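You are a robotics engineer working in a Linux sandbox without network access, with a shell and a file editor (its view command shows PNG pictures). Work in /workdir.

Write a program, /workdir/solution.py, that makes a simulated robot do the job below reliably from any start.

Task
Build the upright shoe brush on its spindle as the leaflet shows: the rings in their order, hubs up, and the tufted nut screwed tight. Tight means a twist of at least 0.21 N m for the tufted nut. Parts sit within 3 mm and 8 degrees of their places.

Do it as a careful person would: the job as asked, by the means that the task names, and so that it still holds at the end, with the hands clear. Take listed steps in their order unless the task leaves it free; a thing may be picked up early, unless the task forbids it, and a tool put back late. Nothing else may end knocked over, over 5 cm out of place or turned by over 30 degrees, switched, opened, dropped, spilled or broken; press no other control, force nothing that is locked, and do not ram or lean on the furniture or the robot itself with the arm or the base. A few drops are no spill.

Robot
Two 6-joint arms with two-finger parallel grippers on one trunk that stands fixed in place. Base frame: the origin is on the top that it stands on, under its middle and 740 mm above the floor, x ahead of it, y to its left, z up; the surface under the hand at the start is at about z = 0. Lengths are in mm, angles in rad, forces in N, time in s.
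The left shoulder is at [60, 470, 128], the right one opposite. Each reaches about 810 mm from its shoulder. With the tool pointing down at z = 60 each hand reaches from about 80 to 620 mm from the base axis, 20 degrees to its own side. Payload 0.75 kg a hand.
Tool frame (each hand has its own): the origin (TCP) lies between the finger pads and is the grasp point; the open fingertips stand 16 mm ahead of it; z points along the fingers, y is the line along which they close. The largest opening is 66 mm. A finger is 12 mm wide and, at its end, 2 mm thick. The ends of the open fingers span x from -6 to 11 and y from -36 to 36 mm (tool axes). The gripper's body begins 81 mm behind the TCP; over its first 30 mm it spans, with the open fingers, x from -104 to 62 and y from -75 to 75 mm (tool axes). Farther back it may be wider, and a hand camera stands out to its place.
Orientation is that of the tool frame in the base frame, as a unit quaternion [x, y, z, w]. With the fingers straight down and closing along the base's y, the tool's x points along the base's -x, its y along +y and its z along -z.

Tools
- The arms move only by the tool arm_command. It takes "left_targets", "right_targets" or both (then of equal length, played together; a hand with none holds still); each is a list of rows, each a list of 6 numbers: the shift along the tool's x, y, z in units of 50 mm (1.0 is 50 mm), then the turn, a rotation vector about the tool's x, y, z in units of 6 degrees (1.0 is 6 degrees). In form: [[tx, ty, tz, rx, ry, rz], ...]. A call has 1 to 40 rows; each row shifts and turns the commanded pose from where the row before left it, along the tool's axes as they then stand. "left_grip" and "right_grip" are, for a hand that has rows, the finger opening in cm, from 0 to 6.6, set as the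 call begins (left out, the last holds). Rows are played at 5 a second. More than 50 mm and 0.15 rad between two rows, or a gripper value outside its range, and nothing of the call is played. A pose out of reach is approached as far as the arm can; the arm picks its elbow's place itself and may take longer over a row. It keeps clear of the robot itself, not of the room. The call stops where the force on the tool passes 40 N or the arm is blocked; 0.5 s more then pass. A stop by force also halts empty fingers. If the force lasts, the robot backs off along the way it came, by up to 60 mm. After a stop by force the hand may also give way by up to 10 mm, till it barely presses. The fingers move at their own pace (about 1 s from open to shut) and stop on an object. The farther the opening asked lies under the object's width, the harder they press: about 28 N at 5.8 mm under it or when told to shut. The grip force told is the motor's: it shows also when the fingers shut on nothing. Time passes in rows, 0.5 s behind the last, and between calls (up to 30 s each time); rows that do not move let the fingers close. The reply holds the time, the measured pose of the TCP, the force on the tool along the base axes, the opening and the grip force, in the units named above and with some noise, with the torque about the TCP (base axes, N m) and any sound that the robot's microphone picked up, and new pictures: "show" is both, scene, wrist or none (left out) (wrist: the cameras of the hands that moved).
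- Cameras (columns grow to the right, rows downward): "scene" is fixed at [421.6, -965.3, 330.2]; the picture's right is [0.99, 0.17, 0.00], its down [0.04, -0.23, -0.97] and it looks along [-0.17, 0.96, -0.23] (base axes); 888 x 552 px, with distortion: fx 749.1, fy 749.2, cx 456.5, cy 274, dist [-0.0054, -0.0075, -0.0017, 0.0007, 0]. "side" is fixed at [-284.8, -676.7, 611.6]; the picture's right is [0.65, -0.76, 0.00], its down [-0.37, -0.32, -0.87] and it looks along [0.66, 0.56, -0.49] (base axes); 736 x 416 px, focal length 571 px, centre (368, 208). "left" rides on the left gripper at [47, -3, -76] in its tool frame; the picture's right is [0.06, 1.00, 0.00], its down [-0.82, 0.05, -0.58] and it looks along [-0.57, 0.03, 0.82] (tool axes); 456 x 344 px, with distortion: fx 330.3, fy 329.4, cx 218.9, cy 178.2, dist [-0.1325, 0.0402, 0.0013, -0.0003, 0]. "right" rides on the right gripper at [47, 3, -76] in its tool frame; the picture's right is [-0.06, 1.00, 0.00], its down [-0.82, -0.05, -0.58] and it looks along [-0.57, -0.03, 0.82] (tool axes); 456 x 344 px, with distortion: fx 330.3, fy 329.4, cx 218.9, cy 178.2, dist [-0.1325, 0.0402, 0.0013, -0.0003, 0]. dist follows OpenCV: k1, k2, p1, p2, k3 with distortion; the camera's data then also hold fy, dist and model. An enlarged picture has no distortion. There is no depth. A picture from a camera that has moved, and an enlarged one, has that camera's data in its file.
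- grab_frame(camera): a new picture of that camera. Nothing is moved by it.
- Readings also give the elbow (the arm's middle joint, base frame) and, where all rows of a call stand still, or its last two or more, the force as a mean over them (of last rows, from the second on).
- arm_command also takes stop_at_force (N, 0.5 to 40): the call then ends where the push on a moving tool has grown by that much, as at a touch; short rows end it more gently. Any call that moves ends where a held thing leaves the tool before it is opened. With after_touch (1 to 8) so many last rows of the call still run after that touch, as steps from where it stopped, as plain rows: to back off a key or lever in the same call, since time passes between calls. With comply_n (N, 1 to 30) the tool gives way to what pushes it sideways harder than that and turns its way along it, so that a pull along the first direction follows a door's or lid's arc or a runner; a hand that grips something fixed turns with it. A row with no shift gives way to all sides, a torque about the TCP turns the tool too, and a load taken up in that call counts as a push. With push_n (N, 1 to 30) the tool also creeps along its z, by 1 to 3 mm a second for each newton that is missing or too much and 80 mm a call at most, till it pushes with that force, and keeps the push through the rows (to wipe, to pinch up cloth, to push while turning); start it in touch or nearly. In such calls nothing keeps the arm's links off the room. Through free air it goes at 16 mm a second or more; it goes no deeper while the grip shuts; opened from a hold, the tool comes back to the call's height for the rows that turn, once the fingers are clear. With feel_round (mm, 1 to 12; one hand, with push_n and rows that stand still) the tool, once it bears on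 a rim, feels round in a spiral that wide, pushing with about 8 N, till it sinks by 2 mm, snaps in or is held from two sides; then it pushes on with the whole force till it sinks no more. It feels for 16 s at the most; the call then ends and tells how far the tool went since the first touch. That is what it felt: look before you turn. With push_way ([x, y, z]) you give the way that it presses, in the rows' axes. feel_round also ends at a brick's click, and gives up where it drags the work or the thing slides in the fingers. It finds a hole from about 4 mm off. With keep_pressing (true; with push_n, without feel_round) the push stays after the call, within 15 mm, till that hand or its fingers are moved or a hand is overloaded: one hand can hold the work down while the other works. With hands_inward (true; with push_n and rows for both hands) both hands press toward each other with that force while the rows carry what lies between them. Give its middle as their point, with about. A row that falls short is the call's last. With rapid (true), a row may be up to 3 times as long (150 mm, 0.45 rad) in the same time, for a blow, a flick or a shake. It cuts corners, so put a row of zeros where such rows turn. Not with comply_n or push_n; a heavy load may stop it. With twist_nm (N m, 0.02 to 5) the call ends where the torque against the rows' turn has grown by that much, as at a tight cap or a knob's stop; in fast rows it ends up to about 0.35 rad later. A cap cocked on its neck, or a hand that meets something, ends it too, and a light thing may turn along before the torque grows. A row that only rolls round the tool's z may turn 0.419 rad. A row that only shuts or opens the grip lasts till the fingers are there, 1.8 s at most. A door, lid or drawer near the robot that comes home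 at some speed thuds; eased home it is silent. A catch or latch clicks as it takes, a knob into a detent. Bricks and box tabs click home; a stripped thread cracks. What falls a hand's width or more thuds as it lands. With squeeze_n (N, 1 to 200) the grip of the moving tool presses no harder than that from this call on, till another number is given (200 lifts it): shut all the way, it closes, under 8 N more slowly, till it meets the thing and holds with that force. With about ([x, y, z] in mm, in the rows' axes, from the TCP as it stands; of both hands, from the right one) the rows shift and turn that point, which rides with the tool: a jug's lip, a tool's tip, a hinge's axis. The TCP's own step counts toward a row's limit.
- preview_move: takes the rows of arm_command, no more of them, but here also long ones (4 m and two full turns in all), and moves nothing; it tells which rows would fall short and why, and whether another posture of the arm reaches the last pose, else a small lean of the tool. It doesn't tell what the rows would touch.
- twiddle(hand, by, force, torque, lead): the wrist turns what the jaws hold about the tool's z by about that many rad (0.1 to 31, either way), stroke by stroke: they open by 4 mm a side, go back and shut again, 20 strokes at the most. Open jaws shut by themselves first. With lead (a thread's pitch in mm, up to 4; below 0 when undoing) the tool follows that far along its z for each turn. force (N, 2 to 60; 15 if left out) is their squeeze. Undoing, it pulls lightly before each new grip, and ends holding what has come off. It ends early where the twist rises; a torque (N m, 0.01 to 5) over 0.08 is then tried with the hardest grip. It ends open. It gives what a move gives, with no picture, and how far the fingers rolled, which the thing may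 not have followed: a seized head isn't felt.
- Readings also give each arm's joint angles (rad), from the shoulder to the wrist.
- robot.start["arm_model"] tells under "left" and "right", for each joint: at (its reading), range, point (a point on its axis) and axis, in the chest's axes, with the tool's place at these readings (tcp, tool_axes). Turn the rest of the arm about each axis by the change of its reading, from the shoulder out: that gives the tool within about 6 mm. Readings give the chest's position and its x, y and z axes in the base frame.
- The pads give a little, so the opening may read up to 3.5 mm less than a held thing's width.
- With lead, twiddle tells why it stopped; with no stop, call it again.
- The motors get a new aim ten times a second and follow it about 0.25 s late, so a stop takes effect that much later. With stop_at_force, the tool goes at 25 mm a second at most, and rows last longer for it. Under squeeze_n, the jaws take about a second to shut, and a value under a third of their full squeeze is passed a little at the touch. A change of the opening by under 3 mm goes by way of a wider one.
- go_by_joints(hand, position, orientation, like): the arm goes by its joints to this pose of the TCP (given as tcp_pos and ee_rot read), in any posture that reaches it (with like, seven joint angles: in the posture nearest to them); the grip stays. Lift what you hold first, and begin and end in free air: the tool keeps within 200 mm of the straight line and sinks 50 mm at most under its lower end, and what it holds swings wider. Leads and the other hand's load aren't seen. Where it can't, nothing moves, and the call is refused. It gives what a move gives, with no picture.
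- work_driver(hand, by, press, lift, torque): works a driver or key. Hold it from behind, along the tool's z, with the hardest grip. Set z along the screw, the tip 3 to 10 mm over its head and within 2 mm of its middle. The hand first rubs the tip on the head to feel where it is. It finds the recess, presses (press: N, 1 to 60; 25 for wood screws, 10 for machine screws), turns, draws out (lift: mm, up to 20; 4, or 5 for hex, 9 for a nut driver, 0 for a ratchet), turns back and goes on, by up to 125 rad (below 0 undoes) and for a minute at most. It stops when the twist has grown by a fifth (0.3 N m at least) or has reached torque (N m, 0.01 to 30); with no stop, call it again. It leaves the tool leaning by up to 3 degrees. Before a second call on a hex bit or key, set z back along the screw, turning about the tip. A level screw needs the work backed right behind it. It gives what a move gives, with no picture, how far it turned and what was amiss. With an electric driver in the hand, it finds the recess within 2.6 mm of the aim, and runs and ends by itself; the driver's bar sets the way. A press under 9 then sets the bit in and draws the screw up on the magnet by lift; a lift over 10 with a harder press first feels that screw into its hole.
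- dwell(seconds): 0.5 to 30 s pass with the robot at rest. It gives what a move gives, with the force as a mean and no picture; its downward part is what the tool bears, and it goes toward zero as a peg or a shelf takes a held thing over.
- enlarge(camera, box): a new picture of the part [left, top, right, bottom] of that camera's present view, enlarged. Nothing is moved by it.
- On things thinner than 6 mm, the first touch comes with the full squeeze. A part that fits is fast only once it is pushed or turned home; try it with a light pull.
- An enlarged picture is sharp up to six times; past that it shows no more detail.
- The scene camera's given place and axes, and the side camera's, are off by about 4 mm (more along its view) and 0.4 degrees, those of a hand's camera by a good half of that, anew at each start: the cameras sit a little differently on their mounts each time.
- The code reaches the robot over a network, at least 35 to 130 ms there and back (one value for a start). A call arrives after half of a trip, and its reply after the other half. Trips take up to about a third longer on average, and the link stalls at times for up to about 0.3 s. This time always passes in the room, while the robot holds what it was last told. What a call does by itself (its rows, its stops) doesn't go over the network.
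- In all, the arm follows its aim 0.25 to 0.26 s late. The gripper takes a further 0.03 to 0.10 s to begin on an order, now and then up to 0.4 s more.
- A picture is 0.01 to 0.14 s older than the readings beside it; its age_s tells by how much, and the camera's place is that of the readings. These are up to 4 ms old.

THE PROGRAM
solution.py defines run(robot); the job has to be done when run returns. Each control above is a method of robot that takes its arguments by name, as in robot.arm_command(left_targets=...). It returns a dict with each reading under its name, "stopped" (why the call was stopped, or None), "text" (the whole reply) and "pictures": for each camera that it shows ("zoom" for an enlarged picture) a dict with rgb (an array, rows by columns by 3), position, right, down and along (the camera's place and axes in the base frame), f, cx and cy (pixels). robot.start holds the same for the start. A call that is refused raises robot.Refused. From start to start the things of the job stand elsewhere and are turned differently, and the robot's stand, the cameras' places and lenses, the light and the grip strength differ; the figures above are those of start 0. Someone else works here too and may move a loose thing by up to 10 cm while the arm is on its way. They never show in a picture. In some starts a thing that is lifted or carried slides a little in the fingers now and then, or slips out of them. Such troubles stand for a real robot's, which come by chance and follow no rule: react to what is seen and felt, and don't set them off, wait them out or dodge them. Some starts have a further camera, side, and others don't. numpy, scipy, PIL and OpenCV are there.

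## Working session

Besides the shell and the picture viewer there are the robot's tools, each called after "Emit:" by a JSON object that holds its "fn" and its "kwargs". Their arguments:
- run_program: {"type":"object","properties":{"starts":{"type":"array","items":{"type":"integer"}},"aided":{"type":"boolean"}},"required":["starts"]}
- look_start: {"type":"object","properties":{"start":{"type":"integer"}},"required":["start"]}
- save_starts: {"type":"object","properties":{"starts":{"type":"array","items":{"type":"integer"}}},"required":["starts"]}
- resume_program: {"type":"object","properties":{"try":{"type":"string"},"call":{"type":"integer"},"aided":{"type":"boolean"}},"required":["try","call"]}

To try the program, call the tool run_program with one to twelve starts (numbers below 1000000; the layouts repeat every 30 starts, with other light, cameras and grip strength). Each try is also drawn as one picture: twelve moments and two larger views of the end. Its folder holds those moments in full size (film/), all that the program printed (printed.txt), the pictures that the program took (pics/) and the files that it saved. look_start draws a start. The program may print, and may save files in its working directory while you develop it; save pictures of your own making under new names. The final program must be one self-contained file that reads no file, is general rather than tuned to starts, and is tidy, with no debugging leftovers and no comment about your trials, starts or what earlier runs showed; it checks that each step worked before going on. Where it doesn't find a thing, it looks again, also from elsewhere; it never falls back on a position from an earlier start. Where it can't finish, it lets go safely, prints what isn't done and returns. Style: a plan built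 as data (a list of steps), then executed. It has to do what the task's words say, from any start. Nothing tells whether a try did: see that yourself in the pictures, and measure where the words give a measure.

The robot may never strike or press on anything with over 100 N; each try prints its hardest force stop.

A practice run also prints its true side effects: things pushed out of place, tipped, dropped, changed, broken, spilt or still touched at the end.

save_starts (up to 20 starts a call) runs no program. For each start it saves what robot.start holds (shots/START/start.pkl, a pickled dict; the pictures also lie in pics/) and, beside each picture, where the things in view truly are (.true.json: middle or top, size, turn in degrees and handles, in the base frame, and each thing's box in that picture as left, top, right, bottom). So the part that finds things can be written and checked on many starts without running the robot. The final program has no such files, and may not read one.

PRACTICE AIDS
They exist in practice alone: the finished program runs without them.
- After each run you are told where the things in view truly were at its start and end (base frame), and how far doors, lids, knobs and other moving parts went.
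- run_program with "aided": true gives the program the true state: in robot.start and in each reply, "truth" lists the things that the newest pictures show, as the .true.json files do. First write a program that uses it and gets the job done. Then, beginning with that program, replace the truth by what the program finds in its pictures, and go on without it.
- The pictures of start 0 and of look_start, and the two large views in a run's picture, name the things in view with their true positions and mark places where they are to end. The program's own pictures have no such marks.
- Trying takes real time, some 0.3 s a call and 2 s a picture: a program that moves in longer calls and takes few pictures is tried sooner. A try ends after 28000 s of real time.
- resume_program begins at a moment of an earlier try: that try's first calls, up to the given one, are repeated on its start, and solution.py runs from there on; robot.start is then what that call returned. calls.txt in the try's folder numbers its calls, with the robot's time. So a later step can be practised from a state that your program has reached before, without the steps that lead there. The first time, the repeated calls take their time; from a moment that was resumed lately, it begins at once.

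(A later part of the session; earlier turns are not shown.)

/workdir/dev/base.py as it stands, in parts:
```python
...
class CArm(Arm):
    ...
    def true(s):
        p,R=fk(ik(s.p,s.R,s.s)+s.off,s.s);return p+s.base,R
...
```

```bash
cd /workdir && ls && wc -l src/* dev/* && cat src/00_head.py src/10_core.py
```

```text
dev
pics
runs
shots
solution.py
src
start0
view
    7 src/00_head.py
  342 src/10_core.py
  349 dev/_all.py
   97 dev/base.py
   42 dev/fit1.py
   37 dev/fit2.py
   15 dev/mont.py
   16 dev/off.py
   44 dev/plan_survey.py
  949 total
"""Builds the upright shoe brush on its spindle."""
from collections import namedtuple

import cv2
import numpy as np
from numpy.linalg import norm
from scipy.spatial.transform import Rotation


class Setback(Exception):
    """A step did not work out; the message says what was seen or felt."""


# ---------------------------------------------------------------- geometry

UP = np.array([0.0, 0.0, 1.0])


def turn_z(angle):
    c, s, m = np.cos(angle), np.sin(angle), np.zeros(np.shape(angle) + (3, 3))
    m[..., 0, 0], m[..., 0, 1], m[..., 1, 0], m[..., 1, 1], m[..., 2, 2] = c, -s, s, c, 1
    return m


def turn_y(angle):
    c, s, m = np.cos(angle), np.sin(angle), np.zeros(np.shape(angle) + (3, 3))
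    m[..., 0, 0], m[..., 0, 2], m[..., 2, 0], m[..., 2, 2], m[..., 1, 1] = c, s, -s, c, 1
    return m


def turn(vector):
    return Rotation.from_rotvec(vector).as_matrix()


def turn_vector(matrix):
    return Rotation.from_matrix(matrix).as_rotvec()


def unit(vector):
    return vector / norm(vector, axis=-1, keepdims=True)


def wrap(angle, period=360.0):
    return (angle + period / 2) % period - period / 2


def heading(vector):
    return np.degrees(np.arctan2(vector[1], vector[0]))


def toward(degrees):
    return turn_z(np.radians(degrees))[..., 0]


def at_height(point, z):
    return np.array([point[0], point[1], z], float)


def tool_axes(yaw, lean):
    """Fingers down with the camera toward yaw, then leaned so that the camera comes over them."""
    return turn_z(np.radians(yaw + 180)) @ turn_y(np.radians(180 + lean))


def circle(radius, z, count, start=0.0):
    return toward(start + np.arange(count) * 360 / count) * radius + UP * z


def gap_to_rod(points, a, b, radius):
    a, b = np.asarray(a, float), np.asarray(b, float)
    t = np.clip((points - a) @ (b - a) / ((b - a) @ (b - a)), 0, 1)
    return norm(points - a - t[..., None] * (b - a), axis=-1) - radius


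def gap_to_post(points, place, radius, top):
    side, over = norm(points[..., :2] - place[:2], axis=-1) - radius, points[..., 2] - top
    return np.hypot(np.maximum(side, 0), np.maximum(over, 0)) + np.minimum(np.maximum(side, over), 0)


# -------------------------------------------------------------------- arms

UPPER_ARM, FOREARM, HAND, KINK = np.hypot(300, 60), 300.0, 199.7, np.arctan2(60, 300)
LONGEST_REACH = 600.0
SAG = np.array([0, 2.9, 2.9, 22, 21, 0]) * 1e-3        # rad for each N m of weight
STICTION = np.array([5, 11, 8, 3, 3, 6]) * 1e-3        # rad that a moving joint trails
PINCH = np.array([2.0, 0.0, 13.0])                     # middle of the pads' ends, tool frame
BODY_BALLS = np.array([[0, y, -93, 24] for y in (-56, -28, 0, 28, 56)]
                      + [[47, 0, -80, 17], [-12, 0, -130, 38], [0, 0, -168, 36],
                         [-52, 0, -135, 22], [-84, 0, -123, 33]], float)
FINGER_BALLS = np.array([[2, 0, 7, 7], [1, 2, -8, 11], [0, 6, -30, 18], [0, 9, -55, 26]], float)


class Arm:
    """One arm. 'Read' joints are the motors'; poses are true ones, through the calibration."""

    def __init__(self, robot, side):
        self.robot, self.side, self.sign = robot, side, 1 if side == "right" else -1
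        model = robot.start["arm_model"][side]
        self.shoulder = np.array(model["point"][1]) + np.round(robot.start["chest position"])
        self.limits = np.delete(np.array(model["range"]), 2, axis=0)
        self.errors = np.zeros(15)        # joint offsets, base shift, camera shift, camera turn
        self.aim = None                   # commanded pose, None while it is not known
        self.lead = np.zeros(6)           # what the command must be ahead of the wanted joints
        self.load = None
        self.heard = []
        self.note(robot.start)
        picture = robot.start["pictures"][side]
        position, axes = self.read_pose
        self.mount = axes.T @ (picture["position"] - position), axes.T @ camera_axes(picture)

    def chain(self, q):
        """Pivots and axes of the six joints, and the tool's pose."""
        waist = turn_z(self.sign * q[..., 0])
        fore = waist @ turn_y(q[..., 1] + q[..., 2])
        rolled = fore @ turn_z(self.sign * q[..., 3])
        tool = rolled @ turn_y(q[..., 4]) @ turn_z(self.sign * q[..., 5])
        elbow = self.shoulder + (waist @ turn_y(q[..., 1] + KINK))[..., 2] * UPPER_ARM
        wrist = elbow + fore[..., 2] * FOREARM
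        pivots = [self.shoulder, self.shoulder, elbow, wrist, wrist, wrist]
        axes = [self.sign * waist[..., 2], waist[..., 1], waist[..., 1],
                self.sign * fore[..., 2], rolled[..., 1], self.sign * tool[..., 2]]
        return pivots, axes, wrist + tool[..., 2] * HAND, tool

    def solve(self, position, axes):
        """Ideal joints for a pose, with the elbow up."""
        w = position - axes[:, 2] * HAND - self.shoulder
        span = min(norm(w), UPPER_ARM + FOREARM - 0.01)
        waist = np.arctan2(w[1], w[0])
        shoulder = (np.arctan2(np.hypot(w[0], w[1]), w[2]) - KINK
                    - np.arccos((UPPER_ARM ** 2 + span ** 2 - FOREARM ** 2) / (2 * UPPER_ARM * span)))
        elbow = np.arccos((span ** 2 - UPPER_ARM ** 2 - FOREARM ** 2) / (2 * UPPER_ARM * FOREARM)) + KINK
        m = (turn_z(waist) @ turn_y(shoulder + elbow)).T @ axes
        return np.array([self.sign * waist, shoulder, elbow, self.sign * np.arctan2(m[1, 2], m[0, 2]),
                         np.arccos(np.clip(m[2, 2], -1, 1)), self.sign * np.arctan2(m[2, 1], -m[2, 0])])

    def joints_for(self, position, axes, reach=LONGEST_REACH):
        """Read joints at which the tool truly has this pose; None if there are none."""
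        position = position - self.errors[6:9]
        if not 110 < norm(position - axes[:, 2] * HAND - self.shoulder) < reach:
            return None
        q = self.solve(position, axes) - self.errors[:6]
        inside = np.all(q > self.limits[:, 0] + 0.04) and np.all(q < self.limits[:, 1] - 0.04)
        return q if inside and q[4] > 0.15 and abs(q[3]) < 2.2 else None

    def pose(self, q=None):
        position, axes = self.chain((self.q if q is None else q) + self.errors[:6])[2:]
        return position + self.errors[6:9], axes

    def point(self, in_tool):
        position, axes = self.pose()
        return position + axes @ in_tool

    def camera_in_tool(self):
        return self.mount[0] + self.errors[9:12], turn(self.errors[12:15]) @ self.mount[1]

    def sag(self, q):
        pivots, axes, _, tool = self.chain(q)
        shoulder, elbow, wrist = pivots[1:4]
        masses = [(1, 0.79, shoulder + (elbow - shoulder) * 0.68), (2, 0.73, elbow + (wrist - elbow) * 0.62),
                  (4, 0.12, wrist + tool[:, 2] * 47), (5, 0.6, wrist + tool @ [-24, 0, 108])]
        moments = [sum(kg * (c - pivots[j]) for link, kg, c in masses if link >= j) for j in range(6)]
        return SAG * np.sum(np.cross(moments, -UP * 9.81e-3) * axes, axis=1)

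    def balls(self, q, opening):
        """Centres and radii of balls that cover fingers (the first eight), hand, load and arm."""
        pivots, _, position, axes = self.chain(np.atleast_2d(q) + self.errors[:6])
        finger = FINGER_BALLS + [0, opening / 2, 0, 0]
        hand = [finger, finger * [1, -1, 1, 1], BODY_BALLS] + ([self.load.balls()] if self.load else [])
        hand = np.vstack(hand)
        elbow, wrist = pivots[2][:, None], pivots[3][:, None]
        centres = [position[:, None] + hand[:, :3] @ axes.transpose(0, 2, 1),
                   wrist + (elbow - wrist) * np.linspace(0, 1, 7)[:, None],
                   elbow + (self.shoulder - elbow) * np.linspace(0.2, 1, 5)[:, None]]
        return np.concatenate(centres, axis=1) + self.errors[6:9], np.r_[hand[:, 3], [42.0] * 12]

    def note(self, reply):
        side = self.side
        self.read_pose = (np.array(reply[side + "_tcp_pos"]),
                          Rotation.from_quat(reply[side + "_ee_rot"]).as_matrix())
        self.q = self.solve(*self.read_pose)
        self.opening, self.squeeze = reply[side + "_grip_width"], reply[side + "_grip_force"]
        self.twist = reply[side + "_ft_torque"][2]
        self.stopped = reply["stopped"]
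        if reply.get("heard"):
            self.heard.append(str(reply["heard"]))
        if self.stopped or "out of reach" in reply["text"]:
            self.aim = None
        return reply

    def swing(self, q):
        """Go through free air by the joints. Tells whether the robot took the move."""
        position, axes = self.chain(q - self.sag(q))[2:]
        try:
            reply = self.robot.go_by_joints(hand=self.side, position=position.tolist(),
                                            orientation=Rotation.from_matrix(axes).as_quat().tolist(),
                                            like=np.insert(q, 2, 0).tolist())
        except self.robot.Refused:
            return False
        self.aim, self.lead = (position, axes), np.zeros(6)
        self.note(reply)
        return not self.stopped

    def play(self, commands, grip=None, **options):
        """Send joint commands as rows, split where a row would be too long."""
        position, axes = self.aim or self.read_pose
        rows = []
        for q in commands:
            target, target_axes = self.chain(q)[2:]
            shift, spin = target - position, turn_vector(axes.T @ target_axes)
            count = int(max(norm(shift) / 48, norm(spin) / 0.145)) + 1
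            for _ in range(count):
                rows.append(np.r_[axes.T @ shift / count / 50, np.degrees(spin) / count / 6].tolist())
                axes = axes @ turn(spin / count)
            position, axes = target, target_axes
        self.aim = position, axes
        return self.send(rows, grip, **options)

    def send(self, rows, grip=None, **options):
        if grip is not None:
            options[self.side + "_grip"] = float(grip) / 10
        for first in range(0, len(rows), 40):
            reply = self.note(self.robot.arm_command(**{self.side + "_targets": rows[first:first + 40]},
                                                     **options))
            if self.stopped:
                break
        return reply

    def grip(self, opening, **options):
        self.send([[0.0] * 6], opening, **options)

    def roll(self, degrees, per_row=23.0, **options):
        count = int(abs(degrees) / per_row) + 1
        position, axes = self.aim or self.read_pose
        self.aim = position, axes @ turn_z(np.radians(degrees))
        self.send([[0, 0, 0, 0, 0, float(degrees) / count / 6]] * count, **options)

    def need(self, position, axes):
        q = self.joints_for(position, axes, LONGEST_REACH + 4)
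        if q is None:
            raise Setback("the %s hand cannot reach %s" % (self.side, np.round(position)))
        return q

    def settle(self, position, axes, onward=-UP, within=0.6, tries=4, **options):
        """Come to rest on a pose, each joint against its friction, ready to move onward."""
        q = self.need(position, axes)
        way = np.where(self.solve(position + onward * 5, axes) - self.solve(position, axes) < -1e-5, -1, 1)
        self.lead = STICTION * way
        for attempt in range(tries):
            command = q - self.sag(q) + self.lead
            back = command - way * (2 * STICTION + 0.006)
            self.play([back, back, command], **options)
            miss = self.point(PINCH) - position - axes @ PINCH
            self.lead = self.lead + np.clip(q - self.q, -0.02, 0.02) * (0.6 if attempt else 0.9)
            if norm(miss[:2]) < within and abs(miss[2]) < 2 * within:
                break
        return miss

    def glide(self, poses, **options):
        """Follow true poses with the present lead."""
        joints = [self.need(position, axes) for position, axes in poses]
        return self.play([q - self.sag(q) + self.lead for q in joints], **options)

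    def slide(self, poses, **options):
        """Follow true poses, with the lead turned to the way in which each joint goes."""
        commands, last = [], self.q
        for position, axes in poses:
            q = self.need(position, axes)
            moves = np.abs(q - last) > 0.004
            self.lead = np.where(moves, STICTION * np.sign(q - last), self.lead)
            last = np.where(moves, q, last)
            commands.append(q - self.sag(q) + self.lead)
        return self.play(commands, **options)


def line(start, end, axes, step):
    count = int(norm(end - start) / step) + 1
    return [(start + (end - start) * (i + 1) / count, axes) for i in range(count)]


# ---------------------------------------------------------------- pictures

def camera_axes(picture):
    axes = np.column_stack([picture["right"], picture["down"], picture["along"]])
    return Rotation.from_matrix(axes).as_matrix()


class View:
    """A hand camera's picture without distortion, with the joints at which it was taken."""

    def __init__(self, arm, picture):
        self.arm, self.f, self.centre = arm, picture["f"], np.array([picture["cx"], picture["cy"]])
        self.rgb = np.ascontiguousarray(picture["rgb"])
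        if "dist" in picture:
            lens = np.array([[self.f, 0, picture["cx"]], [0, picture["fy"], picture["cy"]], [0, 0, 1]])
            ideal = lens.copy()
            ideal[1, 1] = self.f
            self.rgb = cv2.undistort(self.rgb, lens, np.array(picture["dist"], float), None, ideal)
        axes = camera_axes(picture) @ arm.mount[1].T
        self.q = arm.solve(picture["position"] - axes @ arm.mount[0], axes)
        self.soft = cv2.GaussianBlur(np.sqrt(self.rgb.astype(np.float32) + 8), (0, 0), 0.9)
        self.update()

    def update(self):
        """Place the camera by the arm's present calibration."""
        self.tool = self.arm.pose(self.q)
        shift, axes = self.arm.camera_in_tool()
        self.position, self.axes = self.tool[0] + self.tool[1] @ shift, self.tool[1] @ axes

    def local(self, points):
        return (points - self.position) @ self.axes

    def pixel(self, points):
        local = self.local(points)
        return self.centre + self.f * local[..., :2] / np.maximum(local[..., 2:], 1.0)

    def on_level(self, pixel, z):
        ray = self.axes @ np.r_[(np.asarray(pixel) - self.centre) / self.f, 1]
        return self.position + ray * (z - self.position[2]) / min(ray[2], -1e-3)

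    def scale(self, point):
        """Pixels for each mm at a point."""
        return self.f / max(self.local(point)[2], 1.0)

    def shows(self, pixels, border=1):
        size = np.array(self.rgb.shape[1::-1])
        return np.all((pixels >= border) & (pixels <= size - 1 - border), axis=-1)

    def sample(self, pixels, image=None):
        image = self.soft if image is None else image
        flat = np.clip(pixels.reshape(-1, 2), -9, 9999).astype(np.float32)
        padded = np.resize(flat, (-(-len(flat) // 1024), 1024, 2))
        values = cv2.remap(image, padded, None, cv2.INTER_LINEAR, borderMode=cv2.BORDER_REPLICATE)
        return values.reshape(-1, *image.shape[2:])[:len(flat)].reshape(pixels.shape[:-1] + image.shape[2:])


def wide_view(arm):
    return View(arm, arm.robot.grab_frame(camera=arm.side)["pictures"][arm.side])


def close_view(arm, point, radius):
    """An enlarged picture of what lies within a radius of a point."""
    lens = arm.robot.start["pictures"][arm.side]
    size = np.array(lens["rgb"].shape[1::-1])
    (position, axes), (shift, spin) = arm.pose(), arm.camera_in_tool()
    local = (point - position - axes @ shift) @ (axes @ spin)
    depth = max(local[2], 30.0)
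    half = size * np.clip(lens["f"] * radius / depth / size[1], 1 / 12, 1 / 2)
    middle = np.clip([lens["cx"], lens["cy"]] + lens["f"] * local[:2] / depth, half, size - half)
    box = np.round(np.r_[middle - half, middle + half]).astype(int).tolist()
    return View(arm, arm.robot.enlarge(camera=arm.side, box=box)["pictures"]["zoom"])
```

```bash
cd /workdir && cat dev/off.py dev/base.py dev/plan_survey.py dev/mont.py; cat solution.py | tail -80; ls runs shots/0 shots/0/pics
```

```text
# offline helpers: loads src as one module namespace
import glob,pickle,json,os,sys
_src=''.join(open(f).read() for f in sorted(glob.glob('/workdir/src/*.py')))
open('/workdir/dev/_all.py','w').write(_src)
sys.path.insert(0,'/workdir/dev')
from _all import *
import _all as S
from mont import mont
np.set_printoptions(precision=2,suppress=True,linewidth=200)
class Fake:
    class Refused(Exception):pass
    def __init__(s,n=0): s.start=pickle.load(open(f'/workdir/shots/{n if n<40 else n%30}/start.pkl','rb'))
def truth(n): return json.load(open(f'/workdir/shots/{n%30}/pics/000_scene.true.json'))['things']
def pic(f):
    p=json.load(open(f[:-4]+'.json'));p={k:(np.array(v) if isinstance(v,list) else v) for k,v in p.items()}
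    p['rgb']=cv2.imread(f)[:,:,::-1].copy();return p
import numpy as np, pickle, time
from scipy.spatial.transform import Rotation as Rot
np.set_printoptions(precision=2,suppress=True,linewidth=200)
def rz(a):
    c,s=np.cos(a),np.sin(a);return np.array([[c,-s,0],[s,c,0],[0,0,1.]])
def ry(a):
    c,s=np.cos(a),np.sin(a);return np.array([[c,0,s],[0,1.,0],[-s,0,c]])
def ori(yaw,tilt=0):
    # yaw: heading of tool +x (camera side); tilt>0: fingers point toward the heading, camera on top
    return rz(np.radians(yaw+180))@ry(np.pi+np.radians(tilt))
UP,FORE,HAND,KINK=np.hypot(300,60),300.,199.7,np.arctan2(60,300)
def fk(q,s):
    A=rz(s*q[0]);B=A@ry(q[1]+q[2]);R=B@rz(s*q[3])@ry(q[4])@rz(s*q[5])
    return np.array([60,-s*470,128.])+A@ry(q[1]+KINK)[:,2]*UP+B[:,2]*FORE+R[:,2]*HAND,R
def ik(p,R,s):
    w=p-R[:,2]*HAND-np.array([60,-s*470,128.]);d=np.linalg.norm(w)
    if d>UP+FORE-0.5:return None
    a=np.arctan2(w[1],w[0]);b=np.arctan2(np.hypot(w[0],w[1]),w[2])-np.arccos((UP**2+d*d-FORE**2)/(2*UP*d))-KINK
    c=np.arccos((d*d-UP**2-FORE**2)/(2*UP*FORE))+KINK
    M=(rz(a)@ry(b+c)).T@R
    return np.array([s*a,b,c,s*np.arctan2(M[1,2],M[0,2]),np.arccos(M[2,2]),s*np.arctan2(M[2,1],-M[2,0])])
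LOG=[]
class Arm:
    def __init__(s,robot,side):
        s.robot=robot;s.side=side;s.s=1 if side=='right' else -1;s.cp=s.cR=None;s.tag='';s.take(robot.start)
    def take(s,r):
        s.r=r;s.p=np.array(r[s.side+'_tcp_pos']);s.R=Rot.from_quat(r[s.side+'_ee_rot']).as_matrix()
        s.q=np.delete(np.array(r[s.side+'_joint angles']),2);s.F=np.array(r.get(s.side+'_mean force',r[s.side+'_wrist_force']));s.T=np.array(r[s.side+'_ft_torque']);s.w=r[s.side+'_grip_width']
        LOG.append(dict(side=s.side,tag=s.tag,p=s.p,R=s.R,q=s.q,F=s.F,T=s.T,w=s.w,cp=s.cp,cR=s.cR,truth=r.get('truth'),t=r['time_s'],stopped=r['stopped']))
        if r['stopped']:print('STOP',r['stopped'])
        ex=[l for l in r['text'].split('\n') if not l.startswith(('left_','right_','chest','time_s','left joints','right joints'))]
        if ex:print('   TXT',ex)
        return r
    def rows(s,rows,grip=None,**k):
        k[s.side+'_targets']=[[float(x) for x in r] for r in rows]
        if grip is not None:k[s.side+'_grip']=grip/10
        return s.take(s.robot.arm_command(**k))
    def cmd(s,p,R=None,step=25,rstep=6,hold=0,**k):
        R=s.cR if R is None else R
        d=np.array(p,float)-s.cp;rv=Rot.from_matrix(s.cR.T@R).as_rotvec()
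        n=int(min(40-hold,max(1,np.ceil(np.linalg.norm(d)/step),np.ceil(np.degrees(np.linalg.norm(rv))/rstep))))
        rows=[];Rc=s.cR
        for i in range(n):
            rows.append(list(Rc.T@d/n/50)+list(np.degrees(rv)/n/6));Rc=Rc@Rot.from_rotvec(rv/n).as_matrix()
        s.cp,s.cR=np.array(p,float),R
        return s.rows(rows+[[0]*6]*hold,**k)
    def move(s,p,R,n=1,**k):
        for i in range(n):
            r=s.cmd(s.cp+p-s.p,Rot.from_matrix(s.cR@s.R.T@R).as_matrix(),**k)
        return r
    def err(s,p,R): return s.p-p,np.degrees(Rot.from_matrix(s.R@R.T).as_rotvec())
    def joints(s,p,R,**k):
        q=ik(np.array(p,float),R,s.s);old=s.cp,s.cR
        s.cp,s.cR=np.array(p,float),R
        try:
            return s.take(s.robot.go_by_joints(hand=s.side,position=[float(x) for x in p],orientation=[float(x) for x in Rot.from_matrix(R).as_quat()],like=[float(x) for x in np.insert(q,2,0)]))
        except s.robot.Refused as e:
            s.cp,s.cR=old;print('REFUSED',e)
def save(): pickle.dump(LOG,open('log.pkl','wb'))
FR=np.array([5,10,8,3,3,6])*1e-3
def frames(q,s):
    A=rz(s*q[0]);B=A@ry(q[1]+q[2]);W=B@rz(s*q[3]);R=W@ry(q[4])@rz(s*q[5])
    sh=np.array([60,-s*470,128.]);el=sh+A@ry(q[1]+KINK)[:,2]*UP;wr=el+B[:,2]*FORE
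    return [sh,sh,el,wr,wr,wr],[s*A[:,2],A[:,1],A[:,1],s*B[:,2],W[:,1],s*R[:,2]],R
def grav(q,s):
    P,AX,R=frames(q,s)
    M=[(0.79,P[1]+(P[2]-P[1])*.68,1),(0.32,P[2]+(P[3]-P[2])*.35,2),(0.41,P[2]+(P[3]-P[2])*.84,3),(0.115,P[3]+R[:,2]*47,4),(0.6,P[3]+R@[-24,0,108],5)]
    return np.array([sum(np.cross(c-P[j],[0,0,-9.81*m])@AX[j] for m,c,k in M if k>=j)/1000 for j in range(6)])
SAG=np.array([0,2.9,2.9,22,21,0])*1e-3
class CArm(Arm):
    off=np.zeros(6);base=np.zeros(3)
    def true(s):
        p,R=fk(ik(s.p,s.R,s.s)+s.off,s.s);return p+s.base,R
    def qof(s,p,R): return ik(np.array(p)-s.base,R,s.s)-s.off
    def path(L,qs,**k):
        rows=[]
        for q in qs:
            p,R=fk(q,L.s);rows.append(list(L.cR.T@(p-L.cp)/50)+list(np.degrees(Rot.from_matrix(L.cR.T@R).as_rotvec())/6));L.cp,L.cR=p,R
        return L.rows(rows,**k)
    def far(s,p,R):
        q=s.qof(p,R);return s.joints(*fk(q-SAG*grav(q,s.s),s.s))
    def fine(s,p,R,tol=.7,n=4):
        p=np.array(p,float);q=s.qof(p,R);d=np.where(s.qof(p-[0,0,5],R)-q<-1e-5,-1,1);s.bias=FR*d
        for i in range(n):
            qc=q-SAG*grav(q,s.s)+s.bias
            b=qc-d*(2*FR+.006)
            s.path([b,b,qc]);e=s.true()[0]-p;print('  fine',e)
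            if np.abs(e).max()<tol:break
            s.bias=s.bias-(ik(s.p,s.R,s.s)-q)*(1 if i==0 else .6)
    def line(s,p0,p1,R,step=5,**k):
        n=max(1,int(np.ceil(np.linalg.norm(np.array(p1)-p0)/step)))
        qs=[s.qof(np.array(p0)+(np.array(p1)-p0)*(i+1)/n,R) for i in range(n)]
        return s.path([q-SAG*grav(q,s.s)+s.bias for q in qs],**k)
def zoom(robot,sc,P,half,cam='scene'):
    d=np.array(P)-sc['position'];z=d@sc['along'];u=sc['cx']+sc['f']*(d@sc['right'])/z;v=sc['cy']+sc['f']*(d@sc['down'])/z;h=half*sc['f']/z
    return robot.enlarge(camera=cam,box=[int(u-h),int(v-h),int(u+h),int(v+h)])
def tr(r,i): t=r['truth'][i];return t['centre'],t['yaw'],t['tilt']
from off import *
rb=Fake(0)
X,Y=np.meshgrid(np.arange(-150,660,20),np.arange(-440,500,20));P=np.stack([X,Y,X*0+12],-1).reshape(-1,3).astype(float)
ok=(norm(P[:,:2],axis=1)>80)&(norm(P[:,:2]-[60,470],axis=1)>130)&(norm(P[:,:2]-[60,-470],axis=1)>130)&~((P[:,0]<60)&(abs(P[:,1])>380))&~((P[:,0]>500)&(P[:,1]<-130))
P=P[ok];W=np.where((P[:,0]<0)|(P[:,0]>600),.4,1)
M=np.zeros((344,456),np.uint8)
cv2.fillPoly(M,[np.array([[0,125],[122,90],[126,135],[55,344],[0,344]]),np.array([[456,125],[315,92],[312,140],[370,344],[456,344]])],1)
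def vis(arm,q):
    p,R=arm.pose(q);c=p+R@arm.mount[0];A=R@arm.mount[1];good=np.ones(len(P),bool)
    for o in circle(33,0,8):
        l=(P+o-c)@A;u=np.round([219,178]+330*l[:,:2]/np.maximum(l[:,2:],1)).astype(int)
        ins=(u[:,0]>2)&(u[:,0]<453)&(u[:,1]>2)&(u[:,1]<341);u=np.clip(u,0,[455,343])
        good&=ins&(M[u[:,1],u[:,0]]==0)
    d=P-c;good&=(norm(d[:,:2],axis=1)<-d[:,2]*1.0)
    ray=c+d[:,None]*np.linspace(0,1,25)[:,None]
    good&=gap_to_rod(ray,[0,0,90],[-200,0,600],20).min(1)>20
    good&=gap_to_post(ray,np.zeros(2),50,100).min(1)>22
    good&=gap_to_post(ray,arm.shoulder,70,150).min(1)>22
    return good
C=[]
for side in('left','right'):
    arm=Arm(rb,side)
    for x in range(-40,420,40):
      for y in range(20,420,40):
        for yaw in range(-180,180,20):
          for lean in(0,15,30):
            R=tool_axes(yaw,lean);p=np.array([x,-arm.sign*y,320.]);q=arm.joints_for(p,R,585)
            if q is None or abs(q[5])>2.8 or q[1]<-1.1:continue
            c,r=arm.balls(q,66)
            if (c[0,:,0]+r).max()>465 or (gap_to_rod(c[0],[0,0,90],[-200,0,600],20)-r).min()<60 or (-arm.sign*c[0,:,1]-r).min()<-40:continue
            if norm((p-R[:,2]*200-arm.shoulder)[:2])<200:continue
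            C.append((side,x,-arm.sign*y,yaw,lean,q,vis(arm,q)))
V=np.array([c[-1] for c in C]).astype(int);print(len(C))
val=np.array([0,1,1.6,1.8,1.9]+[1.9]*20)
sel=[]
def best(sel,side):
    n=V[sel].sum(0) if sel else np.zeros(len(P),int)
    g=(val[n+V]*W).sum(1)*np.array([c[0]==side for c in C]);return int(g.argmax())
for side in ['left','right']*6: sel.append(best(sel,side))
for it in range(4):
    for i in range(len(sel)): sel[i]=best(sel[:i]+sel[i+1:],C[sel[i]][0])
for i in sorted(sel,key=lambda i:(C[i][0],C[i][5][5])): print(C[i][:5],C[i][5])
n=V[sel].sum(0);G=np.full(X.size,-1);G[ok]=n
for row in G.reshape(X.shape)[::-2]: print(''.join(' ' if v<0 else str(v) for v in row))
import sys,cv2,numpy as np,os
def mont(files,out,cols=3,w=640,label=True):
    ims=[]
    for f in files:
        im=cv2.imread(f) if isinstance(f,str) else f
        h=int(im.shape[0]*w/im.shape[1])
        im=cv2.resize(im,(w,h),interpolation=cv2.INTER_AREA if w<im.shape[1] else cv2.INTER_CUBIC)
        if label and isinstance(f,str): cv2.putText(im,os.path.basename(f)[:-4],(4,16),0,0.5,(0,255,255),1)
        ims.append(im)
    H=max(i.shape[0] for i in ims)
    ims=[np.pad(i,((0,H-i.shape[0]),(0,0),(0,0))) for i in ims]
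    while len(ims)%cols: ims.append(np.zeros_like(ims[0]))
    cv2.imwrite(out,np.vstack([np.hstack(ims[i:i+cols]) for i in range(0,len(ims),cols)]))
if __name__=='__main__':
    mont(sys.argv[4:],sys.argv[1],int(sys.argv[2]),int(sys.argv[3]))
        R=s.cR if R is None else R
        d=np.array(p,float)-s.cp;rv=Rot.from_matrix(s.cR.T@R).as_rotvec()
        n=int(min(40-hold,max(1,np.ceil(np.linalg.norm(d)/step),np.ceil(np.degrees(np.linalg.norm(rv))/rstep))))
        rows=[];Rc=s.cR
        for i in range(n):
            rows.append(list(Rc.T@d/n/50)+list(np.degrees(rv)/n/6));Rc=Rc@Rot.from_rotvec(rv/n).as_matrix()
        s.cp,s.cR=np.array(p,float),R
        return s.rows(rows+[[0]*6]*hold,**k)
    def move(s,p,R,n=1,**k):
        for i in range(n):
            r=s.cmd(s.cp+p-s.p,Rot.from_matrix(s.cR@s.R.T@R).as_matrix(),**k)
        return r
    def err(s,p,R): return s.p-p,np.degrees(Rot.from_matrix(s.R@R.T).as_rotvec())
    def joints(s,p,R,**k):
        q=ik(np.array(p,float),R,s.s);old=s.cp,s.cR
        s.cp,s.cR=np.array(p,float),R
        try:
            return s.take(s.robot.go_by_joints(hand=s.side,position=[float(x) for x in p],orientation=[float(x) for x in Rot.from_matrix(R).as_quat()],like=[float(x) for x in np.insert(q,2,0)]))
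        except s.robot.Refused as e:
            s.cp,s.cR=old;print('REFUSED',e)
def save(): pickle.dump(LOG,open('log.pkl','wb'))
FR=np.array([5,10,8,3,3,6])*1e-3
def frames(q,s):
    A=rz(s*q[0]);B=A@ry(q[1]+q[2]);W=B@rz(s*q[3]);R=W@ry(q[4])@rz(s*q[5])
    sh=np.array([60,-s*470,128.]);el=sh+A@ry(q[1]+KINK)[:,2]*UP;wr=el+B[:,2]*FORE
    return [sh,sh,el,wr,wr,wr],[s*A[:,2],A[:,1],A[:,1],s*B[:,2],W[:,1],s*R[:,2]],R
def grav(q,s):
    P,AX,R=frames(q,s)
    M=[(0.79,P[1]+(P[2]-P[1])*.68,1),(0.32,P[2]+(P[3]-P[2])*.35,2),(0.41,P[2]+(P[3]-P[2])*.84,3),(0.115,P[3]+R[:,2]*47,4),(0.6,P[3]+R@[-24,0,108],5)]
    return np.array([sum(np.cross(c-P[j],[0,0,-9.81*m])@AX[j] for m,c,k in M if k>=j)/1000 for j in range(6)])
SAG=np.array([0,2.9,2.9,22,21,0])*1e-3
class CArm(Arm):
    off=np.zeros(6);base=np.zeros(3)
    def true(s):
        p,R=fk(ik(s.p,s.R,s.s)+s.off,s.s);return p+s.base,R
    def qof(s,p,R): return ik(np.array(p)-s.base,R,s.s)-s.off
    def path(L,qs,**k):
        rows=[]
        for q in qs:
            p,R=fk(q,L.s);rows.append(list(L.cR.T@(p-L.cp)/50)+list(np.degrees(Rot.from_matrix(L.cR.T@R).as_rotvec())/6));L.cp,L.cR=p,R
        return L.rows(rows,**k)
    def far(s,p,R):
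        q=s.qof(p,R);return s.joints(*fk(q-SAG*grav(q,s.s),s.s))
    def fine(s,p,R,tol=.7,n=4):
        p=np.array(p,float);q=s.qof(p,R);d=np.where(s.qof(p-[0,0,5],R)-q<-1e-5,-1,1);s.bias=FR*d
        for i in range(n):
            qc=q-SAG*grav(q,s.s)+s.bias
            b=qc-d*(2*FR+.006)
            s.path([b,b,qc]);e=s.true()[0]-p;print('  fine',e)
            if np.abs(e).max()<tol:break
            s.bias=s.bias-(ik(s.p,s.R,s.s)-q)*(1 if i==0 else .6)
    def line(s,p0,p1,R,step=5,**k):
        n=max(1,int(np.ceil(np.linalg.norm(np.array(p1)-p0)/step)))
        qs=[s.qof(np.array(p0)+(np.array(p1)-p0)*(i+1)/n,R) for i in range(n)]
        return s.path([q-SAG*grav(q,s.s)+s.bias for q in qs],**k)
def zoom(robot,sc,P,half,cam='scene'):
    d=np.array(P)-sc['position'];z=d@sc['along'];u=sc['cx']+sc['f']*(d@sc['right'])/z;v=sc['cy']+sc['f']*(d@sc['down'])/z;h=half*sc['f']/z
    return robot.enlarge(camera=cam,box=[int(u-h),int(v-h),int(u+h),int(v+h)])
def tr(r,i): t=r['truth'][i];return t['centre'],t['yaw'],t['tilt']
def run(robot):
  try:
    L=CArm(robot,'left');t0=time.time()
    sc=robot.grab_frame(camera='scene')['pictures']['scene']
    L.off=np.radians([1.05,.13,-.51,-3.28,-.52,0]);L.base=np.array([-4,-2.9,-2.]);G=np.array([0,0,2.])
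    R=ori(-84+90-120,48)
    u=np.array([-250,417,0])/486.
    P=lambda z,d=0:np.array([310,53,z])+u*d-R@G
    L.far(P(230),R);L.fine(P(220),R,tol=2)
    L.line(P(220),P(120),R,step=15);zoom(robot,sc,[310,53,120],150)
    L.line(P(120),P(68),R,step=15);print(L.true()[0]-P(68));zoom(robot,sc,[310,53,120],150)
    L.rows([[0]*6]*3,grip=0);print(L.w,L.F,tr(L.r,0))
    d0=0
    for d in [5,10,15,20,30,50,70,85,78]:
        L.line(P(68,d0),P(68,d),R,step=3);d0=d;print(d,L.true()[0]-P(68,d),L.w,L.F,L.T,tr(L.r,0))
        if L.r['stopped']:break
    zoom(robot,sc,[310,53,120],150)
    L.rows([[0]*6]*3,grip=40);print(L.w,L.F,tr(L.r,0))
    L.line(P(68,d),P(240,d),R,step=15)
    print('real',time.time()-t0)
  finally: save()
runs:
002_start1
004_start7
005_start0
006_start4
007_start4
008_start4
009_start4
010_start4
011_start4
012_start4
013_start4
014_start4
015_start4
016_start4
017_start4
018_start4

shots/0:
pics
start.pkl

shots/0/pics:
000_left.json
000_left.png
000_left.true.json
000_right.json
000_right.png
000_right.true.json
000_scene.json
000_scene.png
000_scene.true.json
000_side.json
000_side.png
000_side.true.json
```

```bash
cd /workdir && python dev/mont.py view/a.png 2 800 start0/pics/000_scene.png start0/pics/000_side.png start0/pics/000_left.png start0/pics/000_right.png; ls runs/010_start4/pics runs/006_start4/pics | head -60; cat shots/0/pics/000_scene.true.json | head -c 1500; python - <<'E'
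import json
for n in range(30):
    T=json.load(open(f'/workdir/shots/{n}/pics/000_scene.true.json'))['things']
    print(n,' '.join('%s(%d,%d)'%(t['name'][:2],t['centre'][0],t['centre'][1]) for t in T))
E
```

```text
runs/006_start4/pics:
000_left.json
000_left.png
000_right.json
000_right.png
000_scene.json
000_scene.png
000_side.json
000_side.png
005_left.json
005_left.png
007_left.json
007_left.png
009_left.json
009_left.png
012_left.json
012_left.png
014_left.json
014_left.png
016_left.json
016_left.png
019_left.json
019_left.png
021_left.json
021_left.png
024_zoom.json
024_zoom.png
028_zoom.json
028_zoom.png
030_zoom.json
030_zoom.png
032_zoom.json
032_zoom.png

runs/010_start4/pics:
034_scene.json
034_scene.png
040_zoom.json
040_zoom.png
041_zoom.json
041_zoom.png
043_zoom.json
043_zoom.png
046_zoom.json
046_zoom.png
051_zoom.json
051_zoom.png
054_zoom.json
054_zoom.png
057_zoom.json
057_zoom.png
059_zoom.json
059_zoom.png
{"time_s": 0.0, "things": [{"name": "brush spindle", "centre": [419.0, 84.0, 100.0], "size": [116.0, 116.0, 199.0], "yaw": 6.0, "tilt": 0, "foot_top_z": [0.0, 199.0], "box": [535, 191, 616, 342]}, {"name": "drive collar", "centre": [194.0, -206.0, 7.0], "size": [37.0, 43.0, 14.0], "yaw": -75.0, "tilt": 0, "foot_top_z": [0.0, 14.0], "box": [350, 375, 386, 401]}, {"name": "stiff brush ring", "centre": [311.0, -259.0, 12.0], "size": [54.0, 54.0, 23.0], "yaw": 21.0, "tilt": 0, "foot_top_z": [0.0, 23.0], "box": [437, 397, 491, 434]}, {"name": "fibre brush ring", "centre": [146.0, -31.0, 12.0], "size": [54.0, 54.0, 23.0], "yaw": 122.0, "tilt": 0, "foot_top_z": [0.0, 23.0], "box": [350, 323, 391, 348]}, {"name": "stiff brush ring", "centre": [536.0, 186.0, 12.0], "size": [54.0, 54.0, 23.0], "yaw": -95.0, "tilt": 0, "foot_top_z": [0.0, 23.0], "box": [635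, 297, 666, 318]}, {"name": "soft brush ring", "centre": [245.0, -62.0, 12.0], "size": [54.0, 54.0, 23.0], "yaw": -144.0, "tilt": 0, "foot_top_z": [0.0, 23.0], "box": [417, 335, 459, 361]}, {"name": "fibre brush ring", "centre": [180.0, -331.0, 12.0], "size": [54.0, 54.0, 23.0], "yaw": 50.0, "tilt": 0, "foot_top_z": [0.0, 23.0], "box": [289, 415, 346, 455]}, {"name": "soft brush ring", "centre": [250.0, 197.0, 12.0], "size": [54.0, 54.0, 23.0], "yaw": -151.0, "tilt": 0, "foot_top_z": [0.0, 23.0], "box": [455, 286, 488, 306]}, {"name": "clamp washer", "centre": [285.0, -134.0, 6.0], "size": [30.0, 34.0, 11.0], "yaw": -171.0, "tilt": 0,0 br(419,84) dr(194,-206) st(311,-259) fi(146,-31) st(536,186) so(245,-62) fi(180,-331) so(250,197) cl(285,-134) tu(322,-83) le(535,-310)
1 br(264,87) dr(120,-140) st(198,-181) fi(92,-14) st(126,98) so(-80,-93) fi(126,-267) so(182,360) cl(84,224) tu(176,-354) le(391,-249)
2 br(241,-3) dr(217,-337) st(6,-128) fi(403,68) st(251,174) so(108,-112) fi(296,-214) so(150,328) cl(332,248) tu(413,209) le(492,-249)
3 br(233,-27) dr(215,-207) st(140,-160) fi(230,152) st(329,253) so(24,-187) fi(77,74) so(98,-70) cl(380,145) tu(22,212) le(437,-258)
4 br(310,53) dr(217,-266) st(280,-76) fi(276,259) st(151,296) so(143,41) fi(307,-236) so(448,316) cl(346,220) tu(416,79) le(539,-209)
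5 br(170,100) dr(296,-161) st(221,-336) fi(170,-26) st(283,367) so(97,-292) fi(190,-147) so(390,174) cl(428,281) tu(299,54) le(478,-235)
6 br(364,2) dr(260,-171) st(335,-114) fi(357,199) st(580,193) so(514,34) fi(334,-262) so(404,369) cl(264,127) tu(232,-2) le(581,-259)
7 br(499,84) dr(228,22) st(318,-113) fi(132,246) st(517,263) so(410,-71) fi(302,-323) so(344,78) cl(373,311) tu(365,223) le(585,-279)
8 br(109,278) dr(144,-207) st(253,-338) fi(281,45) st(298,142) so(103,-29) fi(119,-316) so(334,265) cl(218,-88) tu(43,-223) le(427,-275)
9 br(259,-33) dr(89,-29) st(417,86) fi(275,369) st(456,197) so(144,79) fi(214,-297) so(110,210) cl(361,183) tu(85,-155) le(475,-224)
10 br(453,98) dr(247,-67) st(375,-311) fi(451,260) st(369,284) so(258,154) fi(111,-189) so(283,56) cl(471,-42) tu(266,268) le(550,-328)
11 br(368,65) dr(222,147) st(411,-220) fi(343,257) st(462,422) so(307,-255) fi(247,-90) so(427,284) cl(398,-87) tu(233,10) le(598,-198)
12 br(377,-73) dr(336,-314) st(366,-227) fi(317,239) st(461,172) so(261,-263) fi(199,-87) so(166,47) cl(448,85) tu(264,39) le(598,-248)
13 br(272,55) dr(350,194) st(169,-116) fi(435,112) st(453,317) so(252,-70) fi(62,-137) so(153,90) cl(136,280) tu(236,170) le(482,-188)
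14 br(334,-16) dr(157,-32) st(116,-155) fi(460,46) st(456,315) so(325,148) fi(324,-304) so(168,143) cl(458,190) tu(312,-131) le(539,-234)
15 br(354,65) dr(347,-137) st(276,-241) fi(231,150) st(379,295) so(250,14) fi(131,-42) so(281,391) cl(455,187) tu(545,106) le(556,-187)
16 br(284,36) dr(187,211) st(126,-8) fi(165,100) st(313,180) so(214,-102) fi(143,-202) so(416,62) cl(232,340) tu(86,59) le(498,-248)
17 br(325,34) dr(185,-25) st(318,-103) fi(289,167) st(267,403) so(158,-132) fi(178,116) so(205,319) cl(240,-111) tu(274,-255) le(510,-274)
18 br(320,-2) dr(300,-154) st(251,-351) fi(467,226) st(336,275) so(393,-230) fi(129,-113) so(289,159) cl(576,171) tu(363,158) le(563,-166)
19 br(390,9) dr(274,62) st(179,-374) fi(429,236) st(284,188) so(180,-42) fi(107,-212) so(105,248) cl(90,3) tu(212,68) le(472,-306)
20 br(380,183) dr(147,15) st(50,-150) fi(107,236) st(342,412) so(217,96) fi(157,-167) so(152,364) cl(341,62) tu(117,-64) le(440,-209)
21 br(288,-77) dr(130,-102) st(341,-336) fi(363,74) st(152,229) so(447,-7) fi(261,-277) so(307,161) cl(259,-176) tu(54,-206) le(531,-303)
22 br(427,136) dr(290,142) st(313,-77) fi(400,381) st(373,269) so(319,-173) fi(329,16) so(131,30) cl(286,393) tu(79,182) le(548,-198)
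23 br(238,19) dr(91,-148) st(212,-169) fi(425,133) st(386,229) so(307,-343) fi(68,-237) so(187,317) cl(208,133) tu(115,-19) le(475,-289)
24 br(436,42) dr(253,-151) st(304,-256) fi(314,256) st(277,160) so(259,7) fi(129,-187) so(138,8) cl(192,-112) tu(340,-159) le(530,-296)
25 br(179,-2) dr(362,167) st(300,-230) fi(148,208) st(247,204) so(324,82) fi(167,-127) so(271,291) cl(78,181) tu(447,194) le(504,-222)
26 br(297,85) dr(315,-194) st(257,-331) fi(417,167) st(258,316) so(328,-109) fi(146,-46) so(267,408) cl(472,81) tu(154,-183) le(518,-211)
27 br(87,-157) dr(280,18) st(335,-218) fi(331,232) st(443,181) so(235,98) fi(245,-119) so(151,162) cl(566,154) tu(338,309) le(521,-172)
28 br(397,210) dr(214,-87) st(339,-250) fi(342,44) st(163,117) so(300,-141) fi(148,-234) so(257,169) cl(261,331) tu(68,-65) le(548,-198)
29 br(275,5) dr(97,8) st(274,-332) fi(206,-117) st(318,250) so(408,64) fi(181,-203) so(210,143) cl(289,160) tu(164,-52) le(483,-237)
```

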